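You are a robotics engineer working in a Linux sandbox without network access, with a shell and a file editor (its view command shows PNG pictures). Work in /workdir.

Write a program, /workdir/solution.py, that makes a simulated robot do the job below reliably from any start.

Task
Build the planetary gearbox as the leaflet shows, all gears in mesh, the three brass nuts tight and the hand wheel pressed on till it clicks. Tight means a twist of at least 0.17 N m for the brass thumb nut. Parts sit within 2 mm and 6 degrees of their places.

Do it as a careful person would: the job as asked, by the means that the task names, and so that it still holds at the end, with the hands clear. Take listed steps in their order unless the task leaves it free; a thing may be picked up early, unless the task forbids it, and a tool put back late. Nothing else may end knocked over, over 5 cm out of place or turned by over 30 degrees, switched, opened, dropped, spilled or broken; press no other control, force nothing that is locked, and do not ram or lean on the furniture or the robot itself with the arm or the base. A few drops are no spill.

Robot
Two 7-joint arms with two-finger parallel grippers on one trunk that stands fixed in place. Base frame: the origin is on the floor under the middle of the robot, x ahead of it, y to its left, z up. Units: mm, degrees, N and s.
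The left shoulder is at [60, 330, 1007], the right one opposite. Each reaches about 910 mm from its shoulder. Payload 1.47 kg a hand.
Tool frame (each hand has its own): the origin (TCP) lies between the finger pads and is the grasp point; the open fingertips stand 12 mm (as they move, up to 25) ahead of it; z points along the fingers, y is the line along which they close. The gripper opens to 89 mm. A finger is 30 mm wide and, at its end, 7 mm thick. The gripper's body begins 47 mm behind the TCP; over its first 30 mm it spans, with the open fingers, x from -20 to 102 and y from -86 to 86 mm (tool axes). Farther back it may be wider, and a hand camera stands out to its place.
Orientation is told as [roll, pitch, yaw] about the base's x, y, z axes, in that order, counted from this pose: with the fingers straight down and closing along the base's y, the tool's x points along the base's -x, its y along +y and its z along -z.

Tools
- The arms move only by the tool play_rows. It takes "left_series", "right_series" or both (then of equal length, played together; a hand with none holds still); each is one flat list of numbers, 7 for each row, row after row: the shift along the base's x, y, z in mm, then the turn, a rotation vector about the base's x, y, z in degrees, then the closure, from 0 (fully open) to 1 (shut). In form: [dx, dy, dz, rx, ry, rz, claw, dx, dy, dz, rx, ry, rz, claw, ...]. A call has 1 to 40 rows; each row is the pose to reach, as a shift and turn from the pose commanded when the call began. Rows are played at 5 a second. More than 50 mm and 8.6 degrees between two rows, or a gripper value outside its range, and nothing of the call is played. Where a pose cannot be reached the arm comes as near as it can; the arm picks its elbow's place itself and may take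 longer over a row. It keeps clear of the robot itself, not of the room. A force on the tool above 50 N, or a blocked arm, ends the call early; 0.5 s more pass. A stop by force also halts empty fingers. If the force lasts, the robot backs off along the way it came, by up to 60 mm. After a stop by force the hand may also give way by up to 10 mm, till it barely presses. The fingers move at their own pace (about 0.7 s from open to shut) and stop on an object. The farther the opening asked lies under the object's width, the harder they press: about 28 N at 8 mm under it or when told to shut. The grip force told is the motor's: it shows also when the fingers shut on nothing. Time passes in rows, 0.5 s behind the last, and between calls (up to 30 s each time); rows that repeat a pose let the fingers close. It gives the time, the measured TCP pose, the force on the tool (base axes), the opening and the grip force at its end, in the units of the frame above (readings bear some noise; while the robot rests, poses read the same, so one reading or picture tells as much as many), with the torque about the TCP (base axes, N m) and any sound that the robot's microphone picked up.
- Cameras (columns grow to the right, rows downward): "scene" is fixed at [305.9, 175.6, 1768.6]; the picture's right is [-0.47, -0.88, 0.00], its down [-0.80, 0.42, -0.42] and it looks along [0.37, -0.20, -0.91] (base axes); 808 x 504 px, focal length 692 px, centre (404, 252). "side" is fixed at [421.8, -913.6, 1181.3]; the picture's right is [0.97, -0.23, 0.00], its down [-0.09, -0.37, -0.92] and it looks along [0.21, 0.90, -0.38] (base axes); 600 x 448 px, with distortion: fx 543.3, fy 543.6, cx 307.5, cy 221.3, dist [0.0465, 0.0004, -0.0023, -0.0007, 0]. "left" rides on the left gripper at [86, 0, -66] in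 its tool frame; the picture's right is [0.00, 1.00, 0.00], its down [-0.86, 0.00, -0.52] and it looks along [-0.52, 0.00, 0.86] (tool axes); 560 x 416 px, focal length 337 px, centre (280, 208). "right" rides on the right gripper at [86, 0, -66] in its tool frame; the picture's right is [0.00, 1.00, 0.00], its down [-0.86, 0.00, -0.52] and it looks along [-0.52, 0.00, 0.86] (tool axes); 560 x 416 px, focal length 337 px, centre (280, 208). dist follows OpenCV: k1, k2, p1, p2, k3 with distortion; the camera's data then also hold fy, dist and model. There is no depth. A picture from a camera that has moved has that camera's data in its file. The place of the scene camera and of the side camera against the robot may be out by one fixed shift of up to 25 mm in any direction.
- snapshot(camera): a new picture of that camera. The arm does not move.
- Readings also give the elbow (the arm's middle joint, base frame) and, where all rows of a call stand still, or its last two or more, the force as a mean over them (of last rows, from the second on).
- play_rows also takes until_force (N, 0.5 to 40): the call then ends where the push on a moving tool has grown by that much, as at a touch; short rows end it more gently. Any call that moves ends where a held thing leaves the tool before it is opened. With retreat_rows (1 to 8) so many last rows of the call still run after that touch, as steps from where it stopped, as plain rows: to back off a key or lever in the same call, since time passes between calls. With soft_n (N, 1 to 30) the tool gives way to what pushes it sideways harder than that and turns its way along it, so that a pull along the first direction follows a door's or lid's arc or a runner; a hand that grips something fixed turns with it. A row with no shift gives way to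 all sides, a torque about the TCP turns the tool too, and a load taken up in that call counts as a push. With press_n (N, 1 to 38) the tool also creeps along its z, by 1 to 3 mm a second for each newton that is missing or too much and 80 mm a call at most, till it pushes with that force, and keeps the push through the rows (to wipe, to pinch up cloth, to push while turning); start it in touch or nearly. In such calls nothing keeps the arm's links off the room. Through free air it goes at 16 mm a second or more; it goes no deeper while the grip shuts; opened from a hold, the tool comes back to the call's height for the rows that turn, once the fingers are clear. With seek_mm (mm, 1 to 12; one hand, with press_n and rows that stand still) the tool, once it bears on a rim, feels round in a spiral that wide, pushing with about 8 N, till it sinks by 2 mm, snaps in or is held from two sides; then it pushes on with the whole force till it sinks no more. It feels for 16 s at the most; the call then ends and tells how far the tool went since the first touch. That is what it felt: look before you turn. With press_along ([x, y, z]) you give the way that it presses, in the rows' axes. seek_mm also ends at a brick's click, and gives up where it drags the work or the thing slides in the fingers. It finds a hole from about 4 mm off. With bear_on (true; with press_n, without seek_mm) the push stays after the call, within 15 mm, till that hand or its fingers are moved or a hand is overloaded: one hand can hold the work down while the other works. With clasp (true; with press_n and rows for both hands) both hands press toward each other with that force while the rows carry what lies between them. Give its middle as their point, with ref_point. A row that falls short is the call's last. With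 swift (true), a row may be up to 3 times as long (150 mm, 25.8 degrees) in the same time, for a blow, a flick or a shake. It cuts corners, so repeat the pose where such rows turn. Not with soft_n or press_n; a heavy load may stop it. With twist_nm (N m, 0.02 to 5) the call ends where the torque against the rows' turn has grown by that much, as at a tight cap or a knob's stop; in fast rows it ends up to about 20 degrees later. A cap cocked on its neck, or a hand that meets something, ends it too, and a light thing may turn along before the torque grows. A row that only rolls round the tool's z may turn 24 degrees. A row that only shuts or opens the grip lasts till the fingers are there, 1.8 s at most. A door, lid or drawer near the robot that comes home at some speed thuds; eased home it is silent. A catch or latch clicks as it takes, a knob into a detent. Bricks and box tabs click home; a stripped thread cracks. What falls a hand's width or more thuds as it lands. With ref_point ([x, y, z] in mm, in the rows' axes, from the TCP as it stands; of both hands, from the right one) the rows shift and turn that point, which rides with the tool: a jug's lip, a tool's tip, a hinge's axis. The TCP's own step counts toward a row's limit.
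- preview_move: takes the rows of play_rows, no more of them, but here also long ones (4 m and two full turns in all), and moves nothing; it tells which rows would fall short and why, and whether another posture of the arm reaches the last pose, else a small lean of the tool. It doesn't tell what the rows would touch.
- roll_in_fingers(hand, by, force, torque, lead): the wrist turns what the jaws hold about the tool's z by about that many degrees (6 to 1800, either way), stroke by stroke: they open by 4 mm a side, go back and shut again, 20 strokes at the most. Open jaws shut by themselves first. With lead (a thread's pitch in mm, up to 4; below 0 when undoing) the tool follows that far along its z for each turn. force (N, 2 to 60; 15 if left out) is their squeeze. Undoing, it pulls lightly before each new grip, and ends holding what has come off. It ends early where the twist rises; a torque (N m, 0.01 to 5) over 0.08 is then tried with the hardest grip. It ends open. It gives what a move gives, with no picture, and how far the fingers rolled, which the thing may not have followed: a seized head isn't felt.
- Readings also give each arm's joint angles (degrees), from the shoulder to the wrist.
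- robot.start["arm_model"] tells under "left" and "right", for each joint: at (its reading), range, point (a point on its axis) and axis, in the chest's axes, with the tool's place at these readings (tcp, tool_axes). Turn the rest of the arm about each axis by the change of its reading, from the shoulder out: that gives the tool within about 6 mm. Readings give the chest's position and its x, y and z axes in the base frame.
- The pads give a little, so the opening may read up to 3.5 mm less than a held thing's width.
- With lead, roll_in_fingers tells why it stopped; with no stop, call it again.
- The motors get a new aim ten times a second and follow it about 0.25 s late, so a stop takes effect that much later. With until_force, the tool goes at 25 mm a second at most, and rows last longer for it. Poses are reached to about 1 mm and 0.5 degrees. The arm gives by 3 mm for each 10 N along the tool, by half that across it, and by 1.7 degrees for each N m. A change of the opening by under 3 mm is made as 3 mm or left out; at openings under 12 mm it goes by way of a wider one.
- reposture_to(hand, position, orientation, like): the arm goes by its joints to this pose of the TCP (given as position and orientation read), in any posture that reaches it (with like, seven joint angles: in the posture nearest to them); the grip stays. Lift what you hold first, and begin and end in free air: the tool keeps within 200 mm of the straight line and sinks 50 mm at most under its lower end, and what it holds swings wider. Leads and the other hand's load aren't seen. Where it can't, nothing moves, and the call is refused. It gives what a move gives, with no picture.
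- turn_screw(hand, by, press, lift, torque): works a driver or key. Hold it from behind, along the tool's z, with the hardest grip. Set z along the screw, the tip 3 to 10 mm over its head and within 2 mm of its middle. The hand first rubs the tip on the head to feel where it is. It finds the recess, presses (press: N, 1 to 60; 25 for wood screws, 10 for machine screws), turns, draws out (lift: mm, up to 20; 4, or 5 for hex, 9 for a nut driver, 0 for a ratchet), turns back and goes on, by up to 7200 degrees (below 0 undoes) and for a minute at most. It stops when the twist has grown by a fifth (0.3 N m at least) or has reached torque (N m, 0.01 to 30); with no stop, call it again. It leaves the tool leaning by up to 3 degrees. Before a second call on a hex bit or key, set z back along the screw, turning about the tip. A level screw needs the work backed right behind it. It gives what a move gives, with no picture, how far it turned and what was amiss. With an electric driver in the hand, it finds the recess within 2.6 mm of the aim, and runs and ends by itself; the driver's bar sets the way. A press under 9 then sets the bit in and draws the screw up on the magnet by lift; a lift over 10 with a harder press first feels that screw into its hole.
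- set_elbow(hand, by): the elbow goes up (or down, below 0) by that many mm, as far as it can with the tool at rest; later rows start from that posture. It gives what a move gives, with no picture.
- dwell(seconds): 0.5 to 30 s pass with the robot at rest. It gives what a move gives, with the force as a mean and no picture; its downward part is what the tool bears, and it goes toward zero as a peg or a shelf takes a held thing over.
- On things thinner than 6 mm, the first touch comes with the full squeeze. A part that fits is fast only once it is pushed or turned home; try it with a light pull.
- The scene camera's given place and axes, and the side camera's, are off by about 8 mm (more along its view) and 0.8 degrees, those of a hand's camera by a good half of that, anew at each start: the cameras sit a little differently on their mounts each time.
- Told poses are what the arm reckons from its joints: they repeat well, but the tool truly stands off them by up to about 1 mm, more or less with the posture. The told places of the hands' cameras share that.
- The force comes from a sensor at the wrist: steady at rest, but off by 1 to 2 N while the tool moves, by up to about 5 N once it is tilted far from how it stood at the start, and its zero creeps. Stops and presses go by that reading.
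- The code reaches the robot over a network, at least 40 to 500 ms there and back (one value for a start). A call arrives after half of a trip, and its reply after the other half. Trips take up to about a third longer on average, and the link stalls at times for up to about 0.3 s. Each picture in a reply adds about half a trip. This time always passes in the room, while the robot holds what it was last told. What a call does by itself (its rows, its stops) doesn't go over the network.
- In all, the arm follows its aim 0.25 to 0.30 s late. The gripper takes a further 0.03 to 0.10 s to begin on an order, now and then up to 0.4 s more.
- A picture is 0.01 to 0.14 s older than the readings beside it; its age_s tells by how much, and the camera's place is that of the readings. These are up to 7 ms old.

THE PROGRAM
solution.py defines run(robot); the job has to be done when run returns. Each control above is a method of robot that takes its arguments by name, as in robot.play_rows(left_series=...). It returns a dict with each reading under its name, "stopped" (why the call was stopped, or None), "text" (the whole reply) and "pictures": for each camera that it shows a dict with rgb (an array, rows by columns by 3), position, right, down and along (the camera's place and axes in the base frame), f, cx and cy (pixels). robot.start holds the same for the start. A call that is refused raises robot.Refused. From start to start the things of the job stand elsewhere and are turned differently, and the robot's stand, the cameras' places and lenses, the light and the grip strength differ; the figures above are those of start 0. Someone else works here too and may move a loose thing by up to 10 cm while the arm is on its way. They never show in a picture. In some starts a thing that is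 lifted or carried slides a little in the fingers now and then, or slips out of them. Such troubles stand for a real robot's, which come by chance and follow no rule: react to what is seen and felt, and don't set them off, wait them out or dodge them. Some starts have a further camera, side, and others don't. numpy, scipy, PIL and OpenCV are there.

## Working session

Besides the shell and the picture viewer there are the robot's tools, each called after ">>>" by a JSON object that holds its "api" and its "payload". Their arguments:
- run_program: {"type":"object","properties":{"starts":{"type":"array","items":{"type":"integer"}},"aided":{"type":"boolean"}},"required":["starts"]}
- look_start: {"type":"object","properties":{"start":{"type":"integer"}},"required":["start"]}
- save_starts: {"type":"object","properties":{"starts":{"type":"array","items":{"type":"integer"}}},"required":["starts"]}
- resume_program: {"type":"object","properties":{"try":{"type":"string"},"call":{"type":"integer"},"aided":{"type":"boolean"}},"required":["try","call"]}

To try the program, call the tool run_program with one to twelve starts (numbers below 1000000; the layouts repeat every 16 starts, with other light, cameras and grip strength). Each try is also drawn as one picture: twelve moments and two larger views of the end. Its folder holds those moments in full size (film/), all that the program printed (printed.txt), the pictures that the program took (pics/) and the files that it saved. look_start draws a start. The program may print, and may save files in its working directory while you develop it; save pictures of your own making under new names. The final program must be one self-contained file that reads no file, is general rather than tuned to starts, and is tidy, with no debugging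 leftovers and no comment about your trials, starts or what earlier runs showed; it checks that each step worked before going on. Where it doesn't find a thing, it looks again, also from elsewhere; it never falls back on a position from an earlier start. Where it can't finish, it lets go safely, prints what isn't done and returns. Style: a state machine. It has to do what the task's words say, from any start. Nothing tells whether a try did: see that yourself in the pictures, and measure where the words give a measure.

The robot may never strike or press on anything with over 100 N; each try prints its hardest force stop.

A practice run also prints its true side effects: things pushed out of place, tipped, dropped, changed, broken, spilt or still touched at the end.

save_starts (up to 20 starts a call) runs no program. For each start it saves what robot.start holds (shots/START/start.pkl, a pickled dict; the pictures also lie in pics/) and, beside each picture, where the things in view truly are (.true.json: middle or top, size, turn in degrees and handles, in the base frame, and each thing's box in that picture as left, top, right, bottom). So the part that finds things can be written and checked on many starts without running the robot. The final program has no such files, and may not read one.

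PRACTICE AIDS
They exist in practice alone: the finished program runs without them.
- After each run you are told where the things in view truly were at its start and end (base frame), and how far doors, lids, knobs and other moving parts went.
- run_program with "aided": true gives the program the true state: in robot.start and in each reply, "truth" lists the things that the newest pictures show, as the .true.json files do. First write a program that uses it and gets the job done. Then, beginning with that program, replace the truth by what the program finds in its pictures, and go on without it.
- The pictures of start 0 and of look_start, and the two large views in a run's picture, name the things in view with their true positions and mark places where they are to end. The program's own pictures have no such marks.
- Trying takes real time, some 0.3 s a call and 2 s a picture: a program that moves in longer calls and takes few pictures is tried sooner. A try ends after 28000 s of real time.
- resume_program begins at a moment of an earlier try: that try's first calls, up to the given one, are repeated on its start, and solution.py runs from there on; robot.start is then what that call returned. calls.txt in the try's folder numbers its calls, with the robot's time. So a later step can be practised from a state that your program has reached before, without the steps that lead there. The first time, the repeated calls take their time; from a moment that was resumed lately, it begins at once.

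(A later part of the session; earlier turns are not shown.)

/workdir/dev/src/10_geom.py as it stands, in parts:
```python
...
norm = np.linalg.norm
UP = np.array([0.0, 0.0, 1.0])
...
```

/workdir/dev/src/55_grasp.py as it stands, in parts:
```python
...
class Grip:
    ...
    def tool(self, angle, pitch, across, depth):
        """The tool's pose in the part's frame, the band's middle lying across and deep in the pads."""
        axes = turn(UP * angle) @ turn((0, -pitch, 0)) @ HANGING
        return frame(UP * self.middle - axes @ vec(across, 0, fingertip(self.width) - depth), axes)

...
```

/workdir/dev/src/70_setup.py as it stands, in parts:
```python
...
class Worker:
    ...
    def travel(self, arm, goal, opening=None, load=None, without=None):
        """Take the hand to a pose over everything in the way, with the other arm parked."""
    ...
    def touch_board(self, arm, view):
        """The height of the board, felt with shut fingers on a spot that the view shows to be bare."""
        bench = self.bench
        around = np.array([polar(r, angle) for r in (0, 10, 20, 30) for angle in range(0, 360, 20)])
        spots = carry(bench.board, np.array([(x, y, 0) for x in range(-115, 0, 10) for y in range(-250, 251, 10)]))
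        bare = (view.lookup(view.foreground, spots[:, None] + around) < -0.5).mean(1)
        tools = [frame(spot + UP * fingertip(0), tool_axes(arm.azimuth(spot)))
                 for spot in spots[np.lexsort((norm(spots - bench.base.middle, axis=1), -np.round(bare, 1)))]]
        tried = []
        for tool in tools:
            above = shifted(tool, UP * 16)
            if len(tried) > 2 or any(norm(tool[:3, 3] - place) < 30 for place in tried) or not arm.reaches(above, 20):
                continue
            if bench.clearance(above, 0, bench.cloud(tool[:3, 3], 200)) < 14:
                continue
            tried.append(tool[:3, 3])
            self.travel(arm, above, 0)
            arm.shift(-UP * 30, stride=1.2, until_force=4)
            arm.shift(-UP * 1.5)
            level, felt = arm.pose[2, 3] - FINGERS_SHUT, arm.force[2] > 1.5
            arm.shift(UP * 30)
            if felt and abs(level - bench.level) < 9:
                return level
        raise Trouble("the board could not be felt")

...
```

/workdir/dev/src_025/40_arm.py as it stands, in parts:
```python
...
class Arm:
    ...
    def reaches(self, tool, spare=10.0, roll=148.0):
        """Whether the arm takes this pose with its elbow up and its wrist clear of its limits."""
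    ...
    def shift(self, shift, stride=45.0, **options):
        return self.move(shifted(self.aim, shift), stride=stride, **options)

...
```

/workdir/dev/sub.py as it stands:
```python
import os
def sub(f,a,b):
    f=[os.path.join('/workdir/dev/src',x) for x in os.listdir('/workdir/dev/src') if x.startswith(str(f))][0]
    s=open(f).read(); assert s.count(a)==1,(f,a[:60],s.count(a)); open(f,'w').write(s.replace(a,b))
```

```bash
cd /workdir/dev; cat src/80_skills.py
```

```text
# ---------------------------------------------------------------- handling the parts

HOVER = 5.0
STANDING = vec(3, 3, 0.15, 0.2, 0.2, 5)
LEANING = vec(3, 3, 0.4, 3, 3, 5)
IN_HAND = vec(0.2, 0.2, 3, 0.2, 0.2, 3)
SWUNG = vec(0.5, 0.5, 3, 4, 4, 3)
LEAST_SWING = 1.3
PROBES = np.array([(0, 0), (0.9, 0), (-0.9, 0), (0, 0.8), (0, -0.8), (1.8, 0), (-1.8, 0), (0, 0)])
THREAD_PITCH = 1.0
TIGHTENING_TORQUE = 0.26
FULL_RUN = 1300.0
HARDEST_PUSH = 45.0


class Load:
    """A part in a hand, with its pose in the tool frame."""

    def __init__(self, arm, shape, held):
        self.arm = arm
        self.shape = shape
        self.held = self.gripped = held
        self.origin = arm.pose

    @property
    def pose(self):
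        return self.arm.pose @ self.held

    @property
    def box(self):
        points = carry(self.held, self.shape.skin)
        return np.array([points.min(0), points.max(0)])

    @property
    def is_there(self):
        return abs(self.arm.gap - GRIPS[self.shape].width) < 3.5

    def sight_at_rest(self, view):
        """Measure the part's pose in the hand while it still lies on the bench, where its height is known."""
        shape, pose = self.shape, view.tool @ self.held
        slack = STANDING if lean_of(shape, pose) < 1 else LEANING
        poses = [fit(shape, pose, [view], slack)]
        if shape in TOP_HEAVY and lean_of(shape, pose) < 3:
            poses.append(fit(shape, shape.reversed(pose), [view], slack))
        pose = max(poses, key=lambda pose: support(shape, pose, [view]))
        self.held = self.gripped = inverse(view.tool) @ pose
        if pose is not poses[0]:
            raise Trouble(f"the {shape.name} lies the other way up")

    def sight(self, view):
        """Measure how the part has slid since. One view tells depth poorly, so that is put down to its height."""
        shape, start, rated = self.shape, view.tool @ self.gripped, []
        twists = (0, -5, 5, -10, 10) if shape.period else (0,)
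        for twist, rise, pitch in itertools.product(twists, (0, -3, 3, -6, 6), (0, -8, 8, -16, 16)):
            slide = np.r_[UP * rise, view.tool[:3, 1] * pitch]
            pose = nudged(start @ spin(twist), shape.middle(start), np.eye(3), slide)
            pose = fit(shape, pose, [view], SWUNG if pitch else IN_HAND)
            oddness = 0.03 * bool(twist) + 0.05 * bool(rise) + 0.08 * bool(pitch)
            if not pitch or shape.size * norm(pose[:3, 2] - start[:3, 2]) > LEAST_SWING:
                rated.append((support(shape, pose, [view]) - oddness, pose))
        share, pose = max(rated, key=lambda item: item[0])
        if share < 0.3:
            raise Trouble(f"the {shape.name} does not show in the hand as it should")
        self.held = inverse(view.tool) @ pose
        if pose is not rated[0][1]:
            self.gripped = self.held
        if norm(shape.middle(pose) - shape.middle(start)) > 8 or angle_between(pose[:3, 2], start[:3, 2]) > 12:
            raise Trouble(f"the {shape.name} has slid too far in the fingers")


class Fitter(Worker):
    """Takes parts, sets them down, and fits them to the gearbox."""

    def __init__(self, robot):
        super().__init__(robot)
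        self.load = None
        self.last_looks = []

    def take(self, plan):
        """Grip a thing as planned, after a last look that it still lies there, and lift it."""
        bench, arm, thing = self.bench, plan.arm, plan.thing
        shape, grip, held = thing.shape, GRIPS[thing.shape], inverse(plan.tool) @ thing.pose
        self.travel(arm, backed_off(plan.tool, APPROACH), grip.opening)
        match = last_look(bench, thing, self.look(arm))
        if match.support < 0.4:
            raise Trouble(f"the {shape.name} is no longer where it was")
        tool = match.pose @ inverse(held)
        if not arm.move(tool, stride=4, until_force=8):
            bench.bumps.append(plan.tool)
            raise Trouble(f"the hand met something on its way to the {shape.name}")
        bench.bumps = []
        self.grip(arm, shape, inverse(arm.pose) @ match.pose)
        if thing is not bench.base:
            bench.things.remove(thing)
        if shape is OUTPUT_CARRIER and not bench.loose(STAND):
            bench.add(STAND, level_pose(match.pose))
        self.load.sight_at_rest(arm.look())
        arm.shift(UP * (28 if shape is OUTPUT_CARRIER else 14), stride=4)
        self.check_load()

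    def grip(self, arm, shape, held):
        arm.set_fingers(GRIPS[shape].width - 10)
        self.load = Load(arm, shape, shifted(held, vec(0, -shape.middle(held)[1], 0)))
        self.check_load()

    def check_load(self):
        if not self.load.is_there:
            raise Trouble(f"the {self.load.shape.name} is not in the hand")

    def bring(self, goal):
        load = self.load
        self.travel(load.arm, goal, load=load.box, without=self.bench.base if load.shape is BASE else None)
        self.check_load()

    def let_go(self):
        """Open the fingers and draw them off the part."""
        arm, shape = self.load.arm, self.load.shape
        arm.set_fingers(GRIPS[shape].opening)
        self.load = None
        arm.move(backed_off(arm.aim, APPROACH), stride=8)

    def set_down(self, rest):
        """Lower the load until it rests on the bench, let go, and note where it lies."""
        bench, arm, shape = self.bench, self.load.arm, self.load.shape
        self.bring(shifted(rest, UP * 12))
        arm.move(shifted(rest, -UP * 3), stride=1.5, until_force=3)
        pose = shape.righted(self.load.pose)
        if tilt_of(pose) < GRIPS[shape].topples + 6:
            pose = frame(shape.middle(pose), join(heading_of(pose)))
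            pose[2, 3] = bench.floor(pose[:3, 3])
        if shape is BASE:
            bench.base.pose = pose
        else:
            bench.add(shape, pose)
        self.let_go()

    def free_hands(self):
        """Set down what is held, and take the hands up."""
        load = self.load
        if load and load.is_there:
            load.arm.shift(UP * 10, stride=2)
            thing, rest = Thing(load.shape, load.pose), None
            if load.shape is not BASE:
                tilts, spots = range(0, GRIPS[load.shape].topples + 1, 5), spots_for(self.bench, load.arm, thing)
                rest = best_rest(self.bench, load.arm, load.shape, tilts, spots, load.held)
            self.set_down(rest[1]["rest"] if rest else load.origin)
        elif load and load.shape is BASE:
            self.bench.base.pose = level_pose(shifted(load.pose, UP * (self.bench.level - load.pose[2, 3])))
        self.load = None
        for arm in self.arms:
            arm.aim = arm.pose
            arm.move(arm.within_reach(shifted(arm.aim, UP * max(0, self.bench.level + 110 - arm.aim[2, 3]))), stride=10)

    def sight_gearbox(self, views, others=()):
        """Correct the base's pose by views of all that is built. Only several views can correct its height."""
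        bench, shape = self.bench, gearbox_shape(self.bench)
        start = shifted(bench.base.pose, UP * (bench.level - bench.base.pose[2, 3]))
        slack, best = vec(4, 4, 2 if len(views) > 1 else 0.3, 0.001, 0.001, 3), (0, start)
        for shift in [0 * UP] + [polar(r, angle) for r in (4, 8, 13) for angle in range(0, 360, 240 // r)]:
            pose = fit(shape, shifted(start, shift), views, slack, others=others)
            best = max(best, (support(shape, pose, views, others), pose), key=lambda item: item[0])
            if best[0] > 0.52:
                break
        if best[0] < 0.36:
            raise Trouble("the gearbox does not show as it should")
        bench.base.pose = level_pose(best[1])

    def locate_base(self):
        """See from high up whether the base still stands where it did, and find it if not."""
        bench, place = self.bench, self.bench.base.pose[:3, 3]
        arm = self.nearest_arm(place)
        view = self.look_from(arm, self.overhead(arm, place, 330))
        pose = fit(BASE, bench.base.pose, [view], vec(4, 4, 0.3, 0.001, 0.001, 3))
        if support(gearbox_shape(bench), pose, [view]) < 0.5:
            match = find_base(bench, view, place, 130)
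            if match.likely:
                bench.base.pose = level_pose(match.pose)
        self.sight_gearbox([view])

    def trim_arm(self, arm):
        """Make the heights that an arm tells at the gearbox agree with those of the bench."""
        bench = self.bench
        views = self.close_views(arm, carry(bench.base.pose, UP * HOUSING_TOP), 180)
        self.sight_gearbox(views)
        shift = UP * (bench.level - bench.base.pose[2, 3])
        arm.correct(shift)
        bench.base.pose = shifted(bench.base.pose, shift)
        self.last_looks = [(arm, view) for view in views]

    def find_on_gearbox(self, shape):
        """The match of a part that has fallen on the gearbox, from what has changed there since the last looks."""
        bench, views = self.bench, []
        for arm, before in self.last_looks:
            views.append(self.look_from(arm, before.tool))
            views[-1].foreground = changes(views[-1], before, bench.top)
        middle = bench.base.pose[:3, 3] * FLAT + UP * bench.top
        matches = [polish(bench, search(bench, shape, middle, 75, views, attitudes(shape)), views)
                   for attitudes in (flat_attitudes, leaning_attitudes)]
        return max((match for match in matches if match.likely), key=lambda match: match.merit, default=None)

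    def line_up(self, mouth, over):
        """Bring the load just over a pose on the base, by what the hand's camera sees of both."""
        load, arm, bench = self.load, self.load.arm, self.bench
        for attempt in range(3):
            view = arm.look()
            load.sight(view)
            self.sight_gearbox([view], [(load.shape, load.pose)])
            miss = inverse(bench.base.pose @ mouth) @ load.pose
            if attempt and norm(miss[:2, 3]) < 0.2 + 0.25 * attempt and norm(rotvec_of(miss[:3, :3])) < 1.5:
                break
            arm.settle(self.tool_for(shifted(mouth, UP * over)))

    def tool_for(self, pose):
        """The tool's pose that has the load in a pose on the base."""
        return self.bench.base.pose @ pose @ inverse(self.load.held)

    def lower(self, step, mouth, seat):
        """Lower the load gently into the mouth and on toward its seat. Gives by how much it stays above that."""
        arm = self.load.arm
        depth = step.entry - step.height
        lag = (arm.aim - arm.pose)[:3, 3] * FLAT
        entered = shifted(self.tool_for(mouth), lag + UP * max(depth - 4, step.short - 0.5))
        home = shifted(self.tool_for(seat), lag + UP * (step.short - 1))
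        arm.follow(arm.path(arm.aim, entered, 0.8) + arm.path(entered, home, 1.0, 1.5),
                   until_force=8 if step.shape.radius > STUD_CIRCLE else 4)
        self.check_load()
        return self.load.pose[2, 3] - (self.bench.base.pose @ seat)[2, 3]

    def insert(self, step, seat):
        """Put the load on its seat and let go. Where it lands on a rim or a tooth, try again a little aside.

        Gives how far above its seat it was let go.
        """
        arm, depth = self.load.arm, step.entry - step.height
        mouth = mouth_of(self.bench, step, seat)
        self.bring(self.tool_for(shifted(mouth, UP * (depth + HOVER + 3))))
        self.line_up(mouth, depth + HOVER)
        sideways = inverse(self.bench.base.pose)[:3, :3] @ arm.pose[:3, :2]
        twists = (0, 7, -7, 14, 0, 7, -7, 0) if step.shape in (MIDDLE_CARRIER, SUN) else (0,) * 8
        for attempt, (aside, twist) in enumerate(zip(PROBES, twists)):
            probe = shifted(mouth, sideways @ aside * FLAT) @ spin(twist)
            if attempt:
                arm.settle(self.tool_for(shifted(probe, UP * min(above + 4, depth + 3))))
            above = self.lower(step, probe, seat)
            if above < max(step.short + 1.5, min(depth - 3.5, 6)):
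                self.let_go()
                return above
            if step.shape is RING and above < 20:
                break
            arm.shift(UP * 4, stride=2)
        arm.shift(UP * (depth + HOVER - above), stride=2)
        raise Trouble(f"the {step.shape.name} does not go in")

    def view_from_above(self, arm, others=()):
        """A close view straight down the gearbox's axis, which shows best where the parts with play stand."""
        bench = self.bench
        target = bench.base.pose[:3, 3] * FLAT + UP * bench.top
        cloud = bench.cloud(target, 200)
        poses = [self.overhead(arm, target, distance) for distance in range(165, 260, 15)]
        clear = (pose for pose in poses if bench.clearance(pose, WIDEST, cloud) > 12)
        view = self.look_from(arm, next(clear, poses[-1]))
        self.sight_gearbox([view], others)
        return view

    def sight_floating(self, view):
        """Measure anew how the parts with play stand. A carrier may have swung round; its planets show how far."""
        bench, parts = self.bench, floating(self.bench)
        for part in reversed(parts):
            others = [(thing.shape, thing.pose) for thing, other in zip(bench.gearbox(), [None] + bench.built)
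                      if other is not part]
            swings = (0, -5, 5, -10, 10, -15, 15, -21, 21) if part.shape is not SUN else (0,)
            if part.shape in CARRIERS and parts[1:]:
                swings = [wrap(bearing_of(planet.pose[:3, 3]) - heading_of(part.pose), 120) for planet in parts[1:]]
            twists = (0, -10, 10) if part.shape not in CARRIERS else (0,)
            poses = [fit(part.shape, bench.base.pose @ spin(swing) @ part.pose @ spin(twist), [view],
                         vec(1.5, 1.5, 0.001, 0.001, 0.001, 10), others=others)
                     for swing, twist in itertools.product(swings, twists)]
            pose = max(poses, key=lambda pose: support(part.shape, pose, [view], others))
            part.pose = level_pose(inverse(bench.base.pose) @ pose)

    def seat_views(self, arm, shape, seat):
        """Look from the side and from above at a part just put in."""
        bench = self.bench
        part = Thing(shape, bench.base.pose @ seat)
        bench.things.append(part)
        try:
            sides = bench.viewpoints(arm, carry(part.pose, UP * shape.height), 175)
            if not sides:
                raise Trouble("there is no room for a close look")
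            side = min(sides, key=lambda pose: (angle_between(pose[:3, 2], -UP)
                                                + 0.2 * angle_between(pose[:3, 0], arm.aim[:3, 0])))
            return [self.look_from(arm, side), self.view_from_above(arm, [(shape, part.pose)])]
        finally:
            bench.things.remove(part)

    def sight_seated(self, step, seat, views):
        """The best match of a part on or over its seat."""
        bench, part = self.bench, Thing(step.shape, seat)
        bench.built.append(part)
        self.sight_floating(views[-1])
        bench.built.pop()
        others = [(thing.shape, thing.pose) for thing in bench.gearbox()]
        matches = [Match(step.shape, bench.base.pose @ shifted(pose, UP * rise), views, others,
                         vec(1, 1, 2, 3, 3, 10), (5, 4, 3, 2, 2))
                   for pose in (part.pose, seat) for rise in np.arange(0, step.entry - step.height + 2, 2.5)]
        return max(matches, key=lambda match: match.support)

    def hover_at(self, arm, tools, opening, over):
        """Bring the empty hand just over the easiest of some tool poses on the base. Gives that pose."""
        bench = self.bench
        cloud = bench.cloud(bench.base.middle, 200)
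        rated = [(swivel_of(arm, bench.base.pose @ tool) / 50
                  - min(bench.clearance(shifted(bench.base.pose @ tool, UP * 4), opening, cloud), 3), tool)
                 for tool in tools if arm.reaches(shifted(bench.base.pose @ tool, UP * over))]
        if not rated:
            raise Trouble(f"the {arm.side} hand does not reach that far")
        tool = min(rated, key=lambda item: item[0])[1]
        self.travel(arm, shifted(bench.base.pose @ tool, UP * over), opening)
        self.sight_gearbox([arm.look()])
        arm.settle(shifted(bench.base.pose @ tool, UP * over))
        return bench.base.pose @ tool

    def true_up(self, planet):
        """Pinch a planet where it should stand: the pads draw it round the axis and square its teeth."""
        grip, station = GRIPS[PLANET], bearing_of(planet.pose[:3, 3])
        station -= wrap(station, 120)
        seat = turned_seats(PLANET, polar(PIN_CIRCLE, station, planet.pose[2, 3]))[0]
        tools = [seat @ grip.tool(station - TOOTH_PITCH / 2 + angle, 0, 0, grip.depth - 1) for angle in (0, 180)]
        arm = self.nearest_arm(carry(self.bench.base.pose, seat[:3, 3]))
        tool = self.hover_at(arm, tools, grip.width + 18, 14)
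        if arm.shift(UP * (tool - arm.pose)[2, 3], stride=2, until_force=4):
            arm.set_fingers(grip.width - 3)
            arm.set_fingers(grip.opening)
        arm.shift(UP * APPROACH, stride=8)
        self.sight_floating(self.view_from_above(arm))

    def push(self, step, pose, height, force):
        """Push a part down to a height with the fingertips. Gives by how much it stays above that.

        Shut fingers are set along the slope of a cocked part, to meet its high side first.
        """
        shape, headings = step.shape, np.arange(0, 360, 15)
        if tilt_of(pose) > 4 and not step.push_with:
            headings = headings[abs(wrap(headings - bearing_of(pose[:3, 2]), 180)) < 25]
        place = shape.middle(pose) * FLAT + UP * (height + GRIPS[shape].band[1] + fingertip(step.push_with))
        rise = pose[2, 3] - height + shape.radius * norm(pose[:2, 2])
        arm = self.nearest_arm(carry(self.bench.base.pose, place))
        tool = self.hover_at(arm, [frame(place, tool_axes(heading)) for heading in headings], step.push_with, rise + 8)
        arm.shift(-UP * (rise + 10 + force / 2), stride=1, until_force=force)
        above = arm.pose[2, 3] - tool[2, 3]
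        arm.shift(UP * APPROACH, stride=8)
        return above

    def start_nut(self, seat):
        """Set the held nut on its stud and give it its first half turn."""
        arm = self.load.arm
        self.bring(self.tool_for(shifted(seat, UP * (HOVER + 5))))
        self.line_up(seat, HOVER + 2)
        arm.shift(-UP * (HOVER + 7), stride=0.6, until_force=3)
        self.check_load()
        axis = frame(self.load.pose[:3, 3])
        angle = wrap(bearing_of(arm.pose[:3, 0]) - arm.azimuth(axis[:3, 3])) + 110
        turns = [axis @ spin(-k) @ inverse(axis) @ arm.aim for k in np.arange(8, angle, 8)]
        arm.play(turns, press_n=4)
        arm.unload()
        self.let_go()

    def tighten(self, nut):
        """Run a nut down its stud and twist it tight. Gives the angle that it took."""
        grip, rolled = GRIPS[NUT], 0.0
        arm = self.nearest_arm(carry(self.bench.base.pose, nut.pose[:3, 3]))
        tools = [nut.pose @ grip.tool(angle, 0, 0, grip.depth) for angle in grip.angles]
        tool = self.hover_at(arm, tools, grip.opening, 12)
        arm.shift(UP * (tool - arm.pose)[2, 3], stride=2, until_force=4)
        for _ in range(3):
            reply = arm.took(self.robot.roll_in_fingers(hand=arm.side, by=1800, torque=TIGHTENING_TORQUE,
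                                                        lead=THREAD_PITCH))
            arm.opening, rolled = arm.gap, rolled + reply.get("fingers rolled", 0)
            if reply["stopped"]:
                break
        arm.set_fingers(max(arm.gap, grip.opening))
        arm.shift(UP * APPROACH, stride=8)
        if "torque asked" not in (reply["stopped"] or ""):
            raise Trouble("the nut has not come tight")
        return rolled

    def press_wheel(self, wheel):
        """Press the wheel down its shaft with shut fingers, harder and harder until it clicks."""
        arm = self.nearest_arm(self.bench.base.middle)
        tools = [frame(carry(wheel.pose, UP * (WHEEL.height + FINGERS_SHUT)), tool_axes(heading))
                 for heading in range(0, 360, 15)]
        self.hover_at(arm, tools, 0, 12)
        arm.shift(-UP * 22, stride=1, until_force=4)
        way = unit(-UP - 0.27 * unit((arm.pose[:3, 3] - arm.shoulder) * FLAT))
        for force in (15, 27, 38, 38):
            home = self.clicked
            arm.play([arm.aim] * 8, press_n=force, press_along=way.tolist())
            if home:
                break
        for _ in range(8):
            if self.clicked or arm.force[2] > HARDEST_PUSH or arm.reply["stopped"]:
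                break
            arm.play([shifted(arm.aim, way)] * 4)
        arm.shift(-way * 0.7 * arm.force[2], stride=4)
        arm.shift(UP * APPROACH, stride=8)
        if not self.clicked:
            raise Trouble("the hand wheel has not clicked")

    @property
    def clicked(self):
        return any(sound in arm.sounds for arm in self.arms for sound in ("snap", "click"))
```

```bash
cd /workdir/dev; cat src/40_arm.py src/75_gearbox.py; cat t_find.py t_plan.py
```

```text
# ---------------------------------------------------------------- the arms

WIDEST = 89.0
WRIST_TO_TCP = 247.0
WRIST_OFFSET = 76.0
UPPER_ARM, FOREARM, FOREARM_BEND = 297.7, 351.2, 12.75
ELBOW_CREEP = 35.0


class Trouble(Exception):
    """A step did not go as planned."""


class Arm:
    """One arm with its hand and hand camera."""

    def __init__(self, robot, side):
        self.robot = robot
        self.side = side
        self.sign = 1 if side == "left" else -1
        self.reply = robot.start
        self.shoulder = vec(*robot.start["chest position"]) + robot.start["arm_model"][side]["point"][0]
        self.trim = 0 * UP
        self.aim = self.pose
        self.opening = min(self.gap, WIDEST)
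        self.mount = np.eye(4)
        self.clarity = 1.0
        self.sounds = ""
        self.camera = inverse(self.pose) @ View(robot.start["pictures"][side]).told

    def reading(self, name):
        return self.reply[f"{self.side}_{name}"]

    @property
    def pose(self):
        axes = Rotation.from_euler("xyz", self.reading("orientation"), degrees=True).as_matrix()
        return frame(self.reading("position") + self.trim, axes @ TOOL_AT_REST)

    @property
    def gap(self):
        return self.reading("finger_gap")

    @property
    def force(self):
        return vec(*self.reading("wrist_force"))

    def azimuth(self, place):
        return bearing_of(place - self.shoulder)

    def spare_reach(self, tool):
        wrist = tool[:3, 3] - WRIST_TO_TCP * tool[:3, 2] - self.shoulder
        along = wrist @ tool[:3, 2]
        return UPPER_ARM + FOREARM - np.hypot(along, norm(wrist - along * tool[:3, 2]) - WRIST_OFFSET)

    def reaches(self, tool, spare=10.0, roll=148.0):
        """Whether the arm takes this pose with its elbow up and its wrist clear of its limits."""
        if self.spare_reach(tool) < spare:
            return False
        z = tool[:3, 2]
        flange = tool[:3, 3] - WRIST_TO_TCP * z - self.shoulder
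        forearm = unit(flange)
        for _ in range(3):
            wrist = flange - WRIST_OFFSET * unit(forearm - (forearm @ z) * z)
            cosine = (wrist @ wrist + FOREARM ** 2 - UPPER_ARM ** 2) / (2 * norm(wrist) * FOREARM)
            droop = np.degrees(np.arccos(np.clip(cosine, -1, 1))) + FOREARM_BEND
            forearm = turn(unit(np.cross(UP, wrist)) * droop) @ unit(wrist)
        return (norm(wrist[:2]) > 230 and cosine < 0.995 and 22 < angle_between(forearm, z) < 150
                and angle_between(forearm - (forearm @ z) * z, tool[:3, 0]) < roll)

    def correct(self, shift):
        """From now on, take the told poses to be out by a further shift."""
        self.trim = self.trim + shift
        self.aim = shifted(self.aim, shift)

    def took(self, reply):
        """Keep the reply of a call that leaves the commanded pose where the tool stands."""
        self.reply = reply
        self.aim = self.pose
        self.sounds += str(reply.get("heard", ""))
        return reply

    def play(self, poses, opening=None, **options):
        """Play the poses as rows. Tells whether the last one was reached."""
        self.opening = self.opening if opening is None else float(np.clip(opening, 0, WIDEST))
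        rows = [float(value) for pose in poses for value in (
            *(pose[:3, 3] - self.aim[:3, 3]), *rotvec_of(pose[:3, :3] @ self.aim[:3, :3].T),
            1 - self.opening / WIDEST)]
        self.took(self.robot.play_rows(**{self.side + "_series": rows}, **options))
        miss = inverse(self.pose) @ poses[-1]
        arrived = (not self.reply["stopped"] and "press_n" not in options
                   and norm(miss[:3, 3]) < 6 and norm(rotvec_of(miss[:3, :3])) < 2.5)
        if arrived and (norm(miss[:3, 3]) < 2 or norm(self.force) > 2.5):
            self.aim = poses[-1]
        return arrived

    def path(self, start, goal, stride=45.0, twist=8.0):
        """Poses along a straight line that turn the hand the way its wrist allows."""
        ends = []
        for pose in (start, goal):
            heading, swing = split(pose[:3, :3] @ HANGING)
            azimuth = self.azimuth(pose[:3, 3])
            ends.append(np.r_[pose[:3, 3], azimuth + wrap(heading - azimuth), swing])
        change = ends[1] - ends[0]
        count = int(np.ceil(max(1, norm(change[:3]) / stride, (abs(change[3]) + norm(change[4:])) / twist)))
        steps = [ends[0] + change * k / count for k in range(1, count + 1)]
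        return [frame(step[:3], tool_axes(step[3], step[4:])) for step in steps]

    def follow(self, poses, opening=None, **options):
        return all(self.play(poses[k:k + 40], opening, **options) for k in range(0, len(poses), 40))

    def move(self, goal, opening=None, stride=45.0, **options):
        return self.follow(self.path(self.aim, goal, stride), opening, **options)

    def shift(self, shift, stride=45.0, **options):
        return self.move(shifted(self.aim, shift), stride=stride, **options)

    def set_fingers(self, opening):
        self.play([self.aim] * 2, opening)

    def within_reach(self, tool):
        """The pose, drawn toward the shoulder as far as it has to be."""
        while self.spare_reach(tool) < 8:
            tool = shifted(tool, -3 * unit((tool[:3, 3] - self.shoulder) * FLAT))
        return tool

    def unload(self):
        """Rise until the hand no longer presses."""
        for _ in range(4):
            if self.force[2] < 2:
                break
            self.play([shifted(self.aim, UP * self.force[2] * 0.65)])
        self.aim = self.pose

    def settle(self, goal, radius=1.5):
        """Circle in on a pose, which frees the joints of their friction, until the tool is truly there."""
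        aim = goal
        for _ in range(2):
            swirl = [shifted(aim, polar(radius, 72 * k) * (1 - k / 12)) for k in range(13)]
            self.follow(self.path(self.aim, aim, 4.0) + swirl)
            miss = goal[:3, 3] - self.pose[:3, 3]
            if norm(miss[:2]) < 0.4 and abs(miss[2]) < 1.2:
                break
            aim = shifted(aim, np.clip(0.8 * miss, -3, 3))

    def raise_elbow(self):
        """The elbow creeps outward and down as the arm works. Bring it back up while the tool stays."""
        for _ in range(2):
            if abs(self.reading("joint angles")[2]) > ELBOW_CREEP:
                self.took(self.robot.set_elbow(hand=self.side, by=300))

    def rest_pose(self):
        place = self.shoulder + polar(450, 20 * self.sign, -10)
        return frame(place, tool_axes(self.azimuth(place)))

    def reposture(self):
        """Go by the joints to the rest pose, with the elbow up and the wrist in the middle of its range."""
        pose = self.rest_pose()
        orientation = Rotation.from_matrix(pose[:3, :3] @ TOOL_AT_REST).as_euler("xyz", degrees=True)
        self.took(self.robot.reposture_to(hand=self.side, position=pose[:3, 3].tolist(),
                                          orientation=orientation.tolist(), like=[-20, -10, 0, 120, 0, 68, 0]))

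    def look(self):
        picture = self.robot.snapshot(camera=self.side)["pictures"][self.side]
        picture = dict(picture, position=picture["position"] + self.trim)
        return View(picture, self.mount, self.pose, self.gap, self.clarity)

    def viewpoint(self, target, distance, heading, swing=(0, 0, 0)):
        """The hand's pose that has the target in the middle of its camera's picture."""
        axes = tool_axes(heading, swing)
        return frame(target - axes @ carry(self.camera, UP * distance), axes)

    def lean(self, place, angle):
        """The swing that lets the fingers point away from the shoulder, which adds reach."""
        return angle * np.cross(unit((place - self.shoulder) * FLAT), UP)
# ---------------------------------------------------------------- the gearbox, step by step


class Step:
    """One part of the leaflet. Heights are those of its foot over the base's foot.

    It sits at its height and first meets something at its entry. The fingers let go of it short of its seat
    where they would touch first, and push it home with the opening given. The hand comes with a swivel
    where it has to turn the part.
    """

    def __init__(self, shape, height, entry, short=0.0, push_with=0.0, swivel=0.0):
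        self.shape = shape
        self.height = height
        self.entry = entry
        self.short = short
        self.push_with = push_with
        self.swivel = swivel


STEPS = [
    Step(LARGE_BEARING, 29.0, 36.4, short=5.5),
    Step(OUTPUT_CARRIER, 18.7, 37.0, short=1.8),
    *[Step(PLANET, 42.9, 52.7)] * 3,
    Step(RING, 36.4, 85.0, push_with=64),
    Step(MIDDLE_CARRIER, 42.9, 53.9, short=2.0),
    *[Step(PLANET, 60.0, 70.9)] * 3,
    Step(RING, 54.4, 85.0, push_with=64),
    Step(SUN, 60.0, 71.0),
    Step(COVER, 72.4, 109.3, push_with=20),
    Step(SMALL_BEARING, 81.4, 109.3, short=5.0, push_with=12),
    *[Step(NUT, 83.5, 85.0, swivel=115)] * 3,
    Step(SPACER, 88.7, 109.3, push_with=12),
    Step(WHEEL, 101.0, 109.3),
]
CARRIERS = (OUTPUT_CARRIER, MIDDLE_CARRIER)
NUT_TRAVEL = 5.2


def top_stage(bench):
    """The carrier that was put in last, and the planets on it."""
    first = max(k for k, part in enumerate(bench.built) if part.shape in CARRIERS)
    return bench.built[first], [part for part in bench.built[first:] if part.shape is PLANET]


def floating(bench):
    """The built parts that have play and matter to the next step."""
    if bench.fitted(SMALL_BEARING) or not bench.fitted(OUTPUT_CARRIER):
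        return []
    if bench.fitted(SUN):
        return bench.fitted(SUN)
    carrier, planets = top_stage(bench)
    return planets if len(planets) == 3 else [carrier] + planets


def seats_for(bench, step):
    """All the poses on the base in which a step's part is in its place.

    The carriers' pins are set in line with the studs; then all planets mesh with a gap toward the axis.
    """
    shape, places, taken = step.shape, [0 * UP], []
    if shape is PLANET:
        places, taken = thirds(PIN_CIRCLE), top_stage(bench)[1]
    elif shape is NUT:
        places, taken = thirds(STUD_CIRCLE), bench.fitted(NUT)
    return [seat for place in places if all(norm((part.pose[:3, 3] - place)[:2]) > 15 for part in taken)
            for seat in turned_seats(shape, place + UP * step.height)]


def arms_for(bench, arms, step):
    """The arms that reach one of a step's seats from straight above."""
    tools = [frame(carry(bench.base.pose, seat[:3, 3] * FLAT + UP * (step.entry + 55)), HANGING)
             for seat in seats_for(bench, step)]
    return [arm for arm in arms if max(map(arm.spare_reach, tools)) > 12]


def turned_seats(shape, place):
    first = TOOTH_PITCH / 2 if shape is PLANET else 0
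    return [frame(place, join(heading)) for heading in np.arange(first, 360, shape.period or 15)]


def mouth_of(bench, step, seat):
    """The seat, shifted and turned to meet the parts below it as they stand now."""
    shape, place, twist = step.shape, seat[:3, 3], 0.0
    if shape is PLANET:
        pins = carry(top_stage(bench)[0].pose, np.array(thirds(PIN_CIRCLE)))
        place = min(pins, key=lambda pin: norm(pin - seat[:3, 3]))
    elif shape in (MIDDLE_CARRIER, SUN):
        planets = top_stage(bench)[1]
        place = np.mean([planet.pose[:3, 3] for planet in planets], 0)
        phases = [2 * bearing_of(planet.pose[:3, 3] - place) - heading_of(planet.pose) + TOOTH_PITCH / 2
                  for planet in planets]
        twist = wrap(phases[0] + np.mean(wrap(np.array(phases) - phases[0], TOOTH_PITCH)), TOOTH_PITCH)
    elif shape in (SMALL_BEARING, SPACER, WHEEL):
        place = (bench.fitted(SMALL_BEARING) or bench.fitted(SUN))[0].pose[:3, 3]
    return shifted(seat, (place - seat[:3, 3]) * FLAT) @ spin(twist)


def clash_with_ring(planet):
    """How far a planet's teeth stand from the middle of the gaps of a ring on the studs."""
    place = planet.pose[:3, 3] * FLAT
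    phase = wrap(heading_of(planet.pose) + 2 * bearing_of(place) - TOOTH_PITCH / 2, TOOTH_PITCH)
    return abs(np.radians(phase)) * PIN_CIRCLE / 2 + 0.55 * max(norm(place) - PIN_CIRCLE, -1)


def off_station(planet):
    """How far a planet is shifted round the axis, and its teeth turned, from its seat."""
    aside = wrap(bearing_of(planet.pose[:3, 3]), 120)
    phase = wrap(heading_of(planet.pose) - TOOTH_PITCH / 2, TOOTH_PITCH)
    return np.radians(abs(aside) + abs(phase) / 2) * PIN_CIRCLE


def gearbox_shape(bench):
    """The base with all that is built on it, as one shape."""
    shape = Shape("gearbox", 2 * (bench.top - bench.level))
    for part in [Thing(BASE, np.eye(4))] + bench.built:
        shape.join(part.shape, part.pose)
    return shape


def gaps_to(bench, place):
    """How far each loose thing would be from the base at a place."""
    middles = carry(inverse(place), np.reshape([thing.middle for thing in bench.things], (-1, 3)))
    return norm(np.maximum(abs(middles[:, :2]) - 60, 0), axis=1) - [thing.shape.radius for thing in bench.things]


def things_in_way(bench, place, gap=15):
    """The things too near to a place for the base, or to its way there."""
    start = bench.base.pose
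    passing = np.min([gaps_to(bench, shifted(start, (place - start)[:3, 3] * k / 5)) for k in range(1, 5)], 0)
    blocking = (gaps_to(bench, place) < gap) | (passing < np.minimum(gap - 12, gaps_to(bench, start) - 3))
    return list(itertools.compress(bench.things, blocking))


def work_places(bench, arms):
    """Places for the base at which a hand reaches all studs from straight above, the best first.

    Each comes with the things that lie in its way.
    """
    heading = heading_of(bench.base.pose)
    axes, rated = join(heading - wrap(heading - heading_of(bench.board), 90)), []
    depth, width = BOARD_HALF - 67
    for x, y in itertools.product(np.arange(-depth, 0, 6), np.arange(-width, width + 1, 6)):
        pose = frame(carry(bench.board, vec(x, y, 0)), axes)
        spare = [[arm.spare_reach(frame(carry(pose, stud + UP * 120), HANGING)) for stud in thirds(STUD_CIRCLE)]
                 for arm in arms]
        if np.max(spare, 0).min() < 25:
            continue
        crowd = things_in_way(bench, pose, 22)
        cost = sum(25 if thing.shape in GRIPS else 500 for thing in crowd)
        cost += np.clip(40 - gaps_to(bench, pose), 0, 18).sum() / 3
        rated.append((cost - min(np.max(spare, 0).min(), 45) - min(np.min(spare), 20), pose, crowd))
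    return [item[1:] for item in sorted(rated, key=lambda item: item[0])]
from lib import *
for s in map(int,sys.argv[1:]):
    b,V=survey(s); t0=time.time()
    t1=time.time(); update(b,V); t2=time.time()
    left=list(b.things); bad=[]
    for t in truth(s)[1:]:
        sh=NAMES[t['name']]; t['centre']=vec(*t['centre'])-(polar(6.5,t['yaw']+90) if sh.radius>45 else 0); c=min([x for x in left if x.shape is sh],key=lambda x:norm(x.middle-t['centre']),default=None)
        if c is None or norm(c.middle-t['centre'])>(6 if sh.radius>28 else 3): bad.append(f"MISS {sh.name} {t['centre'].round()} {None if c is None else c.middle.round()}")
        else: left.remove(c)
    print(s,'table',b.table.ravel()[[0,1,3]]+b.board[[0,1,1],3].round(),f'upd {t2-t1:.0f}s',bad,'|',[f"{x.shape.name[:6]}{x.middle.round().astype(int)}t{tilt_of(x.pose):.0f}{'?' if x.doubt else ''}" for x in left][:12],flush=True)
    pickle.dump((b.board,b.leaflet,b.base.pose,[(x.shape.name,x.pose,x.doubt) for x in b.things]),open(f'/workdir/dev/found{s}.pkl','wb'))
from lib import *
SH={s.name:s for s in list(GRIPS)+[STAND]}
class FR:
    def __init__(s,i): s.start=pickle.load(open(f'/workdir/shots/{i}/start.pkl','rb'))
def bench_of(s):
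    B,L,P,F=pickle.load(open(f'/workdir/dev/found{s}.pkl','rb')); b=Bench(B); b.leaflet=L; b.base=Thing(BASE,P)
    b.table=np.array([[510-B[0,3],-BOARD_HALF[1]-150],[BOARD_HALF[0]+110,BOARD_HALF[1]+150]])
    b.things=[Thing(SH[n],p) for n,p,d in F if n in SH and p[0,3]<890]
    return b,[Arm(FR(s),x) for x in ('left','right')]
def desc(p):
    h=inverse(p.tool)@p.thing.pose
    return f"{p.arm.side[0]}{np.degrees(np.arctan2(h[0,2],-h[2,2])):.0f}"
def moved(b,p):
    T=p.rest@inverse(p.tool)@p.thing.pose; t=tilt_of(T); sh=p.thing.shape
    if t<GRIPS[sh].topples+1: T=frame(sh.middle(T),join(heading_of(T)))
    else: T=frame(T[:3,3],join(heading_of(T),unit(swing_to(T[:3,2]))*(40 if t<70 else 90)))
    p.thing.pose=shifted(T,UP*(float(b.floor(sh.middle(T)))-sh.lowest(T))); return f"{desc(p)}>{t:.0f}"
if __name__=='__main__':
  for s in map(int,sys.argv[1:]):
    b,arms=bench_of(s); out=[]; t0=time.time()
    place,crowd=work_places(b,arms)[0]; out.append(f"{place[:2,3].round()}")
    for t in crowd:
        p=plan_moving(b,arms,t,[Thing(BASE,place)]); out.append('clr '+t.shape.name[:4]+(' FAIL' if not p else moved(b,p)))
    p=plan_shifting_base(b,arms,place); out.append('base '+(desc(p) if p else 'FAIL')); b.base.pose=place
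    for st in STEPS:
        c=sorted(b.loose(st.shape),key=lambda t:norm(t.middle-b.base.middle)); o=st.shape.name[:2]+st.shape.name.split()[-1][:2]+':'
        if not c: b.built.append(Thing(st.shape,seats_for(b,st)[0])); out.append(o+'none'); continue
        t=c[0]
        for k in range(5):
            p=plan_fitting(b,arms,t,st)
            if p: o+=p.arm.side[0]+(f"t{tilt_of(t.pose):.0f}" if tilt_of(t.pose)>3 else ''); break
            q=plan_moving(b,arms,t)
            if not q: break
            o+=moved(b,q)+','
        if not p: o+=f'FAIL{t.middle.round()}t{tilt_of(t.pose):.0f}'
        b.things.remove(t); b.built.append(Thing(st.shape,p.seat if p else seats_for(b,st)[0])); out.append(o)
    print(s,f'{time.time()-t0:.0f}s',' '.join(out),flush=True)
```

```bash
cd /workdir/dev; cat > /tmp/e.py <<'E'
from sub import sub
sub(70,"""            if len(tried) > 2 or any(norm(tool[:3, 3] - place) < 30 for place in tried) or not arm.reaches(above, 20):
                continue
""","""            if len(tried) > 2 or any(norm(tool[:3, 3] - place) < 30 for place in tried) or not arm.reaches(above, 20):
                continue
""")
E
grep -n "TROUBLE\|short" ../runs/025_start75/log.txt | head; head -30 ../runs/025_start75/log.txt | cut -c1-200
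(python3 t_find.py 0 1 2 3 4 5 6 7 > /tmp/f1.txt 2>&1 &) ; timeout 570 python3 t_find.py 8 9 10 11 12 13 14 15 > /tmp/f2.txt 2>&1; cat /tmp/f1.txt /tmp/f2.txt | cut -c1-330
```

```text
1:  !short t50.1 p[695.4  53.8 788.2] F[0.8 0.1 0.3] M[0.0, 0.13, 0.0] g0.0/23.5  
3:TROUBLE start the left arm did not get through [9, -5]
320:  !short t1427.3 p[619.8  -31.7  867.06] F[-5.4 -3.6 15.3] M[-0.1, 0.23, 0.0] g11.7/0.0  
322:  !short t1429.2 p[619.3  -31.7  891.66] F[ 0.1 -0.4 -0.1] M[0.07, 0.02, 0.0] g12.1/0.1  
340:  !short t1502.6 p[596.5  -70.6  867.06] F[-2.4 -0.8  2.1] M[-0.02, 0.27, 0.03] g23.1/24.9  
367:  !short t1693.8 p[594.9    8.4  867.16] F[-3.  -0.6  3.6] M[0.02, 0.06, 0.02] g23.1/24.3  
397:  !short t1932.8 p[665.1  -36.6  867.86] F[-0.1  0.2  2.4] M[-0.05, 0.17, 0.03] g23.1/23.7  
454:  !short t2247.3 p[618.5  -31.9  898.86] F[-0.5 -0.8 15.9] M[-0.12, 0.22, 0.0] g0.0/22.0  
457:  !short t2249.8 p[618.3  -32.3  897.56] F[-1.2 -0.9 28.5] M[-0.16, 0.29, 0.0] g0.0/22.1  {'heard': 'snap'}
459:  !short t2252.3 p[617.9  -32.2  897.46] F[-2.2 -1.8 40.2] M[-0.23, 0.4, 0.01] g0.0/22.1  
  !short t50.1 p[695.4  53.8 788.2] F[0.8 0.1 0.3] M[0.0, 0.13, 0.0] g0.0/23.5  
       [ 1.7  5.8 -6.6]
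TROUBLE start the left arm did not get through [9, -5]
CHECK 17 t50 recover large bearing
  !stop t100.1 p[664.   58.5 778.3] F[0.2 0.  0.7] M[0.0, 0.05, -0.01] g0.0/22.9 stopped in row 17 (left hand): the force on the tool changed 
       [ 0.2  0.5 14.1]
  clarity left 0.94 level 753.50
  !stop t164.2 p[644.4  27.7 778. ] F[ 0.  -0.2  0.7] M[0.01, 0.0, 0.0] g0.0/22.6 stopped in row 17 (right hand): the force on the tool change 
       [ 0.7 -0.1 14.6]
  clarity right 1.00 level 753.20
  things riri777,66 riri793,274t12 mica607,-42 ouca682,-274 hawh537,-243t21 nunu684,-159 nunu666,-405 plpl630,-205 nunu579,-369 plpl706,162 plpl603,79 plpl555,286 plpl823,-21 plpl626,289 smbe541,-147t
CHECK 67 t185 make_room large bearing
  inspect middle carrier v25 [607.18 -42.85 753.2 ] h75.0 t0.0
CHECK 71 t224 plan_move large bearing
CHECK 71 t224 move_part large bearing
  grip middle carrier right g57.2 F[ 0.3 -0.1  0.4] [ 0.12 -0.05 31.7 ] p-0.2 r0.2 h20.2
  held0 v27 [ 0.28  0.53 31.6 ] p-0.0 r0.1 h20.2 0.83
  !stop t247.9 p[ 599.4 -301.6  785.6] F[ 0.2 -0.1  0.3] M[0.01, 0.0, 0.0] g57.2/23.5 stopped in row 10 (right hand): the force on the tool change 
       [-0.2  0.7  3.3]
CHECK 81 t252 choose large bearing
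CHECK 81 t252 make_room large bearing
CHECK 81 t252 shift_base large bearing
  grip base right g80.7 F[-0.5  2.3  1.1] [-4.64 -0.15 44.21] p-0.1 r0.2 h0.3
  held0 v31 [-4.83  0.46 44.45] p-0.2 r-0.1 h0.3 0.71
  !stop t279.5 p[623.8 -31.  798.2] F[ 0.1 -0.4 -8.1] M[0.11, -0.02, -0.01] g80.7/26.9 stopped in row 10 (right hand): the force on the tool change 
       [ 0.6 -0.5  3.2]
  box [32, 33] [619.21 -31.71 753.45] h-0.3 t0.0 0.74
  trim right [ 0.    0.   -0.24]
  box [34, 35] [618.96 -31.03 753.22] h0.0 t0.0 0.69
  trim left [ 0.    0.   -0.02]
0 table [ 512. -558.  416.] upd 45s [] | ['hand w[ 602 -427  750]t0', 'nut[ 831 -112  761]t0', 'nut[ 531 -107  747]t0', 'nut[ 542 -244  750]t43', 'stand[ 789 -205  764]t0']
1 table [ 510. -608.  366.] upd 29s [] | ['hand w[ 684 -498  749]t0', 'nut[ 555 -158  761]t0', 'nut[ 596 -429  761]t0', 'nut[ 572 -371  761]t0']
2 table [ 510. -456.  518.] upd 248s ['MISS ring [776. 167. 763.] [725. 165. 763.]'] | ['ring[725 165 763]t0', 'hand w[ 634 -288  764]t0', 'nut[532  93 747]t0', 'nut[535  38 752]t89', 'nut[ 535 -136  752]t89', 'stand[ 787 -104  764]t0']
3 table [ 510. -608.  366.] upd 23s [] | ['hand w[ 639 -451  752]t11', 'nut[ 640 -387  761]t0', 'nut[807 -89 761]t0', 'nut[ 525 -109  747]t0', 'stand[ 788 -255  764]t0']
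8 table [ 509. -556.  418.] upd 48s [] | ['hand w[ 643 -404  752]t9', 'nut[ 561 -246  761]t0', 'nut[ 593 -329  761]t0', 'nut[ 832 -271  761]t0', 'stand[ 788 -206  764]t0']
9 table [ 509. -441.  533.] upd 40s [] | ['hand w[ 674 -131  764]t0?', 'hand w[673 -69 764]t0', 'nut[618 -54 762]t0', 'nut[ 649 -331  748]t0', 'nut[ 536 -138  762]t0']
10 table [ 510. -458.  516.] upd 31s [] | ['hand w[ 595 -107  763]t0', 'nut[ 768 -319  747]t0', 'nut[ 577 -262  761]t0', 'nut[ 634 -325  747]t180', 'stand[ 789 -106  764]t0']
11 table [ 509. -558.  416.] upd 38s [] | ['hand w[ 537 -243  752]t21', 'nut[ 685 -158  760]t0', 'nut[ 667 -404  746]t0', 'nut[ 581 -368  760]t0', 'stand[ 788 -205  763]t0']
12 table [ 510. -559.  415.] upd 48s [] | ['hand w[ 687 -312  764]t0', 'nut[ 553 -367  761]t0', 'nut[529 -80 747]t0', 'nut[ 636 -416  747]t0']
13 table [ 510. -456.  518.] upd 32s [] | ['hand w[ 647 -203  764]t0', 'nut[624 -71 761]t0', 'nut[571 -44 761]t0', 'nut[ 628 -303  747]t0']
14 table [ 507. -554.  420.] upd 80s [] | ['nut[ 723 -283  761]t0', 'nut[ 592 -330  761]t0', 'nut[525 -51 747]t0', 'hand w[ 528 -229  757]t46', 'clutte[507  81 751]t0?']
15 table [ 511. -657.  317.] upd 33s [] | ['hand w[ 656 -528  749]t0', 'nut[ 620 -436  760]t0', 'nut[ 540 -459  748]t40', 'stand[ 789 -304  763]t0', 'nut[515  27 746]t180']
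```

```bash
cd /workdir/dev; cat > /tmp/e.py <<'E'
from sub import sub
sub(70,"""            self.travel(arm, above, 0)
            arm.shift(-UP * 30, stride=1.2, until_force=4)
""","""            try:
                self.travel(arm, above, 0)
            except Trouble:
                continue
            arm.shift(-UP * 30, stride=1.2, until_force=4)
""")
E
PYTHONPATH=. python3 /tmp/e.py; timeout 500 python3 t_plan.py 8 9 10 11 12 13 14 15 2>&1 | cut -c1-400; cat /tmp/f1.txt | tail -4 | cut -c1-330
```

```text
8 102s [622. -17.] clr planr0>0 clr inpur0>0 base r0 labe:l ouca:r plpl:r plpl:r plpl:r25>0,r riri:l mica:r plpl:l plpl:rt51 plpl:l riri:lt9 insu:r coco:rt12 smbe:lt46 nunu:r nunu:r nunu:r15>0,r spsp:l hawh:rt9
9 121s [600.  57.] clr largl0>0 base l0 labe:l ouca:r plpl:l plpl:l plpl:l riri:l mica:r plpl:l plpl:l plpl:l riri:lt13 insu:r coco:rt17 smbe:l-19>5,l nunu:r nunu:l nunu:r spsp:l20>0,l hawh:r
10 91s [616.  16.] clr smalr1>0 clr inpul0>0 base l5 labe:l ouca:r20>0,r plpl:l plpl:l plpl:l riri:l mica:r plpl:l plpl:l plpl:l riri:l insu:l coco:r smbe:r nunu:r nunu:r-30>100,r-15>10,r nunu:r spsp:r hawh:r
11 72s [617. -36.] clr middr0>0 base r0 labe:r ouca:r plpl:l plpl:r plpl:r30>0,r riri:l mica:r plpl:l plpl:l plpl:l riri:lt11 insu:r coco:r smbe:lt45 nunu:r nunu:r nunu:r spsp:l hawh:rt21
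12 84s [634. -31.] clr planr0>0 base r0 labe:l ouca:r plpl:l plpl:rt59 plpl:r riri:l mica:r plpl:l plpl:l plpl:l riri:l12>0,l insu:r coco:rt10 smbe:r nunu:l nunu:r nunu:r spsp:r hawh:r
4 table [ 508. -658.  316.] upd 29s [] | ['hand w[ 702 -538  750]t0', 'nut[ 698 -340  761]t0', 'nut[ 569 -360  761]t0', 'nut[ 537 -409  747]t0', 'stand[ 787 -305  764]t0']
5 table [ 510. -508.  466.] upd 67s [] | ['hand w[ 655 -303  763]t0', 'nut[532  73 747]t0', 'nut[529   6 747]t0', 'stand[ 786 -156  764]t0', 'nut[ 518 -248  747]t180']
6 table [ 510. -659.  315.] upd 64s ['MISS output carrier [ 818. -287.  771.] [ 823. -285.  777.]'] | ['output[ 823 -285  777]t142', 'hand w[ 605 -480  763]t0', 'nut[ 721 -542  747]t0', 'nut[ 541 -135  749]t43', 'nut[ 623 -162  761]t0', 'stand[ 789 -306  764]t0?', 'stand[ 788 -307  764]t0']
7 table [ 509. -556.  418.] upd 49s [] | ['hand w[ 606 -360  764]t0', 'nut[ 603 -210  761]t0', 'nut[ 615 -257  761]t0', 'nut[ 533 -362  747]t0', 'stand[ 787 -205  764]t0', 'clutte[793  92 764]t0?']
```

```bash
cd /workdir/dev; grep -n "CHECK" ../runs/025_start65/log.txt | head -30; ls ../runs/025_start65/*.pkl | head -30
```

```text
8:CHECK 50 t120 make_room large bearing
10:CHECK 55 t165 plan_move large bearing
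11:CHECK 55 t165 move_part large bearing
16:CHECK 65 t187 choose large bearing
17:CHECK 65 t187 make_room large bearing
18:CHECK 65 t187 shift_base large bearing
27:CHECK 90 t246 choose large bearing
29:CHECK 95 t262 fetch large bearing
32:CHECK 101 t272 fit_part large bearing
36:CHECK 102 t276 recover large bearing
38:CHECK 111 t295 review large bearing
39:CHECK 111 t295 choose large bearing
41:CHECK 116 t314 fetch large bearing
44:CHECK 123 t345 fit_part large bearing
55:CHECK 130 t358 check large bearing
60:CHECK 134 t363 recover large bearing
62:CHECK 142 t374 search_gearbox large bearing
64:CHECK 146 t380 review large bearing
65:CHECK 146 t380 choose large bearing
67:CHECK 155 t406 choose large bearing
68:CHECK 155 t406 search large bearing
69:CHECK 177 t459 review large bearing
70:CHECK 177 t459 choose large bearing
71:CHECK 177 t459 search large bearing
72:CHECK 199 t525 review large bearing
73:CHECK 199 t525 choose large bearing
74:CHECK 199 t525 search large bearing
75:CHECK 222 t596 review large bearing
76:CHECK 222 t596 choose large bearing
77:CHECK 222 t596 search large bearing
../runs/025_start65/c0050.pkl
../runs/025_start65/c0055.pkl
../runs/025_start65/c0065.pkl
../runs/025_start65/c0090.pkl
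../runs/025_start65/c0095.pkl
../runs/025_start65/c0101.pkl
../runs/025_start65/c0102.pkl
../runs/025_start65/c0111.pkl
../runs/025_start65/c0116.pkl
../runs/025_start65/c0123.pkl
../runs/025_start65/c0130.pkl
../runs/025_start65/c0134.pkl
../runs/025_start65/c0142.pkl
../runs/025_start65/c0146.pkl
../runs/025_start65/c0155.pkl
../runs/025_start65/c0177.pkl
../runs/025_start65/c0199.pkl
../runs/025_start65/c0222.pkl
../runs/025_start65/start.pkl
../runs/025_start65/v001.pkl
../runs/025_start65/v002.pkl
../runs/025_start65/v003.pkl
../runs/025_start65/v004.pkl
../runs/025_start65/v005.pkl
../runs/025_start65/v006.pkl
../runs/025_start65/v007.pkl
../runs/025_start65/v008.pkl
../runs/025_start65/v009.pkl
../runs/025_start65/v010.pkl
../runs/025_start65/v011.pkl
```

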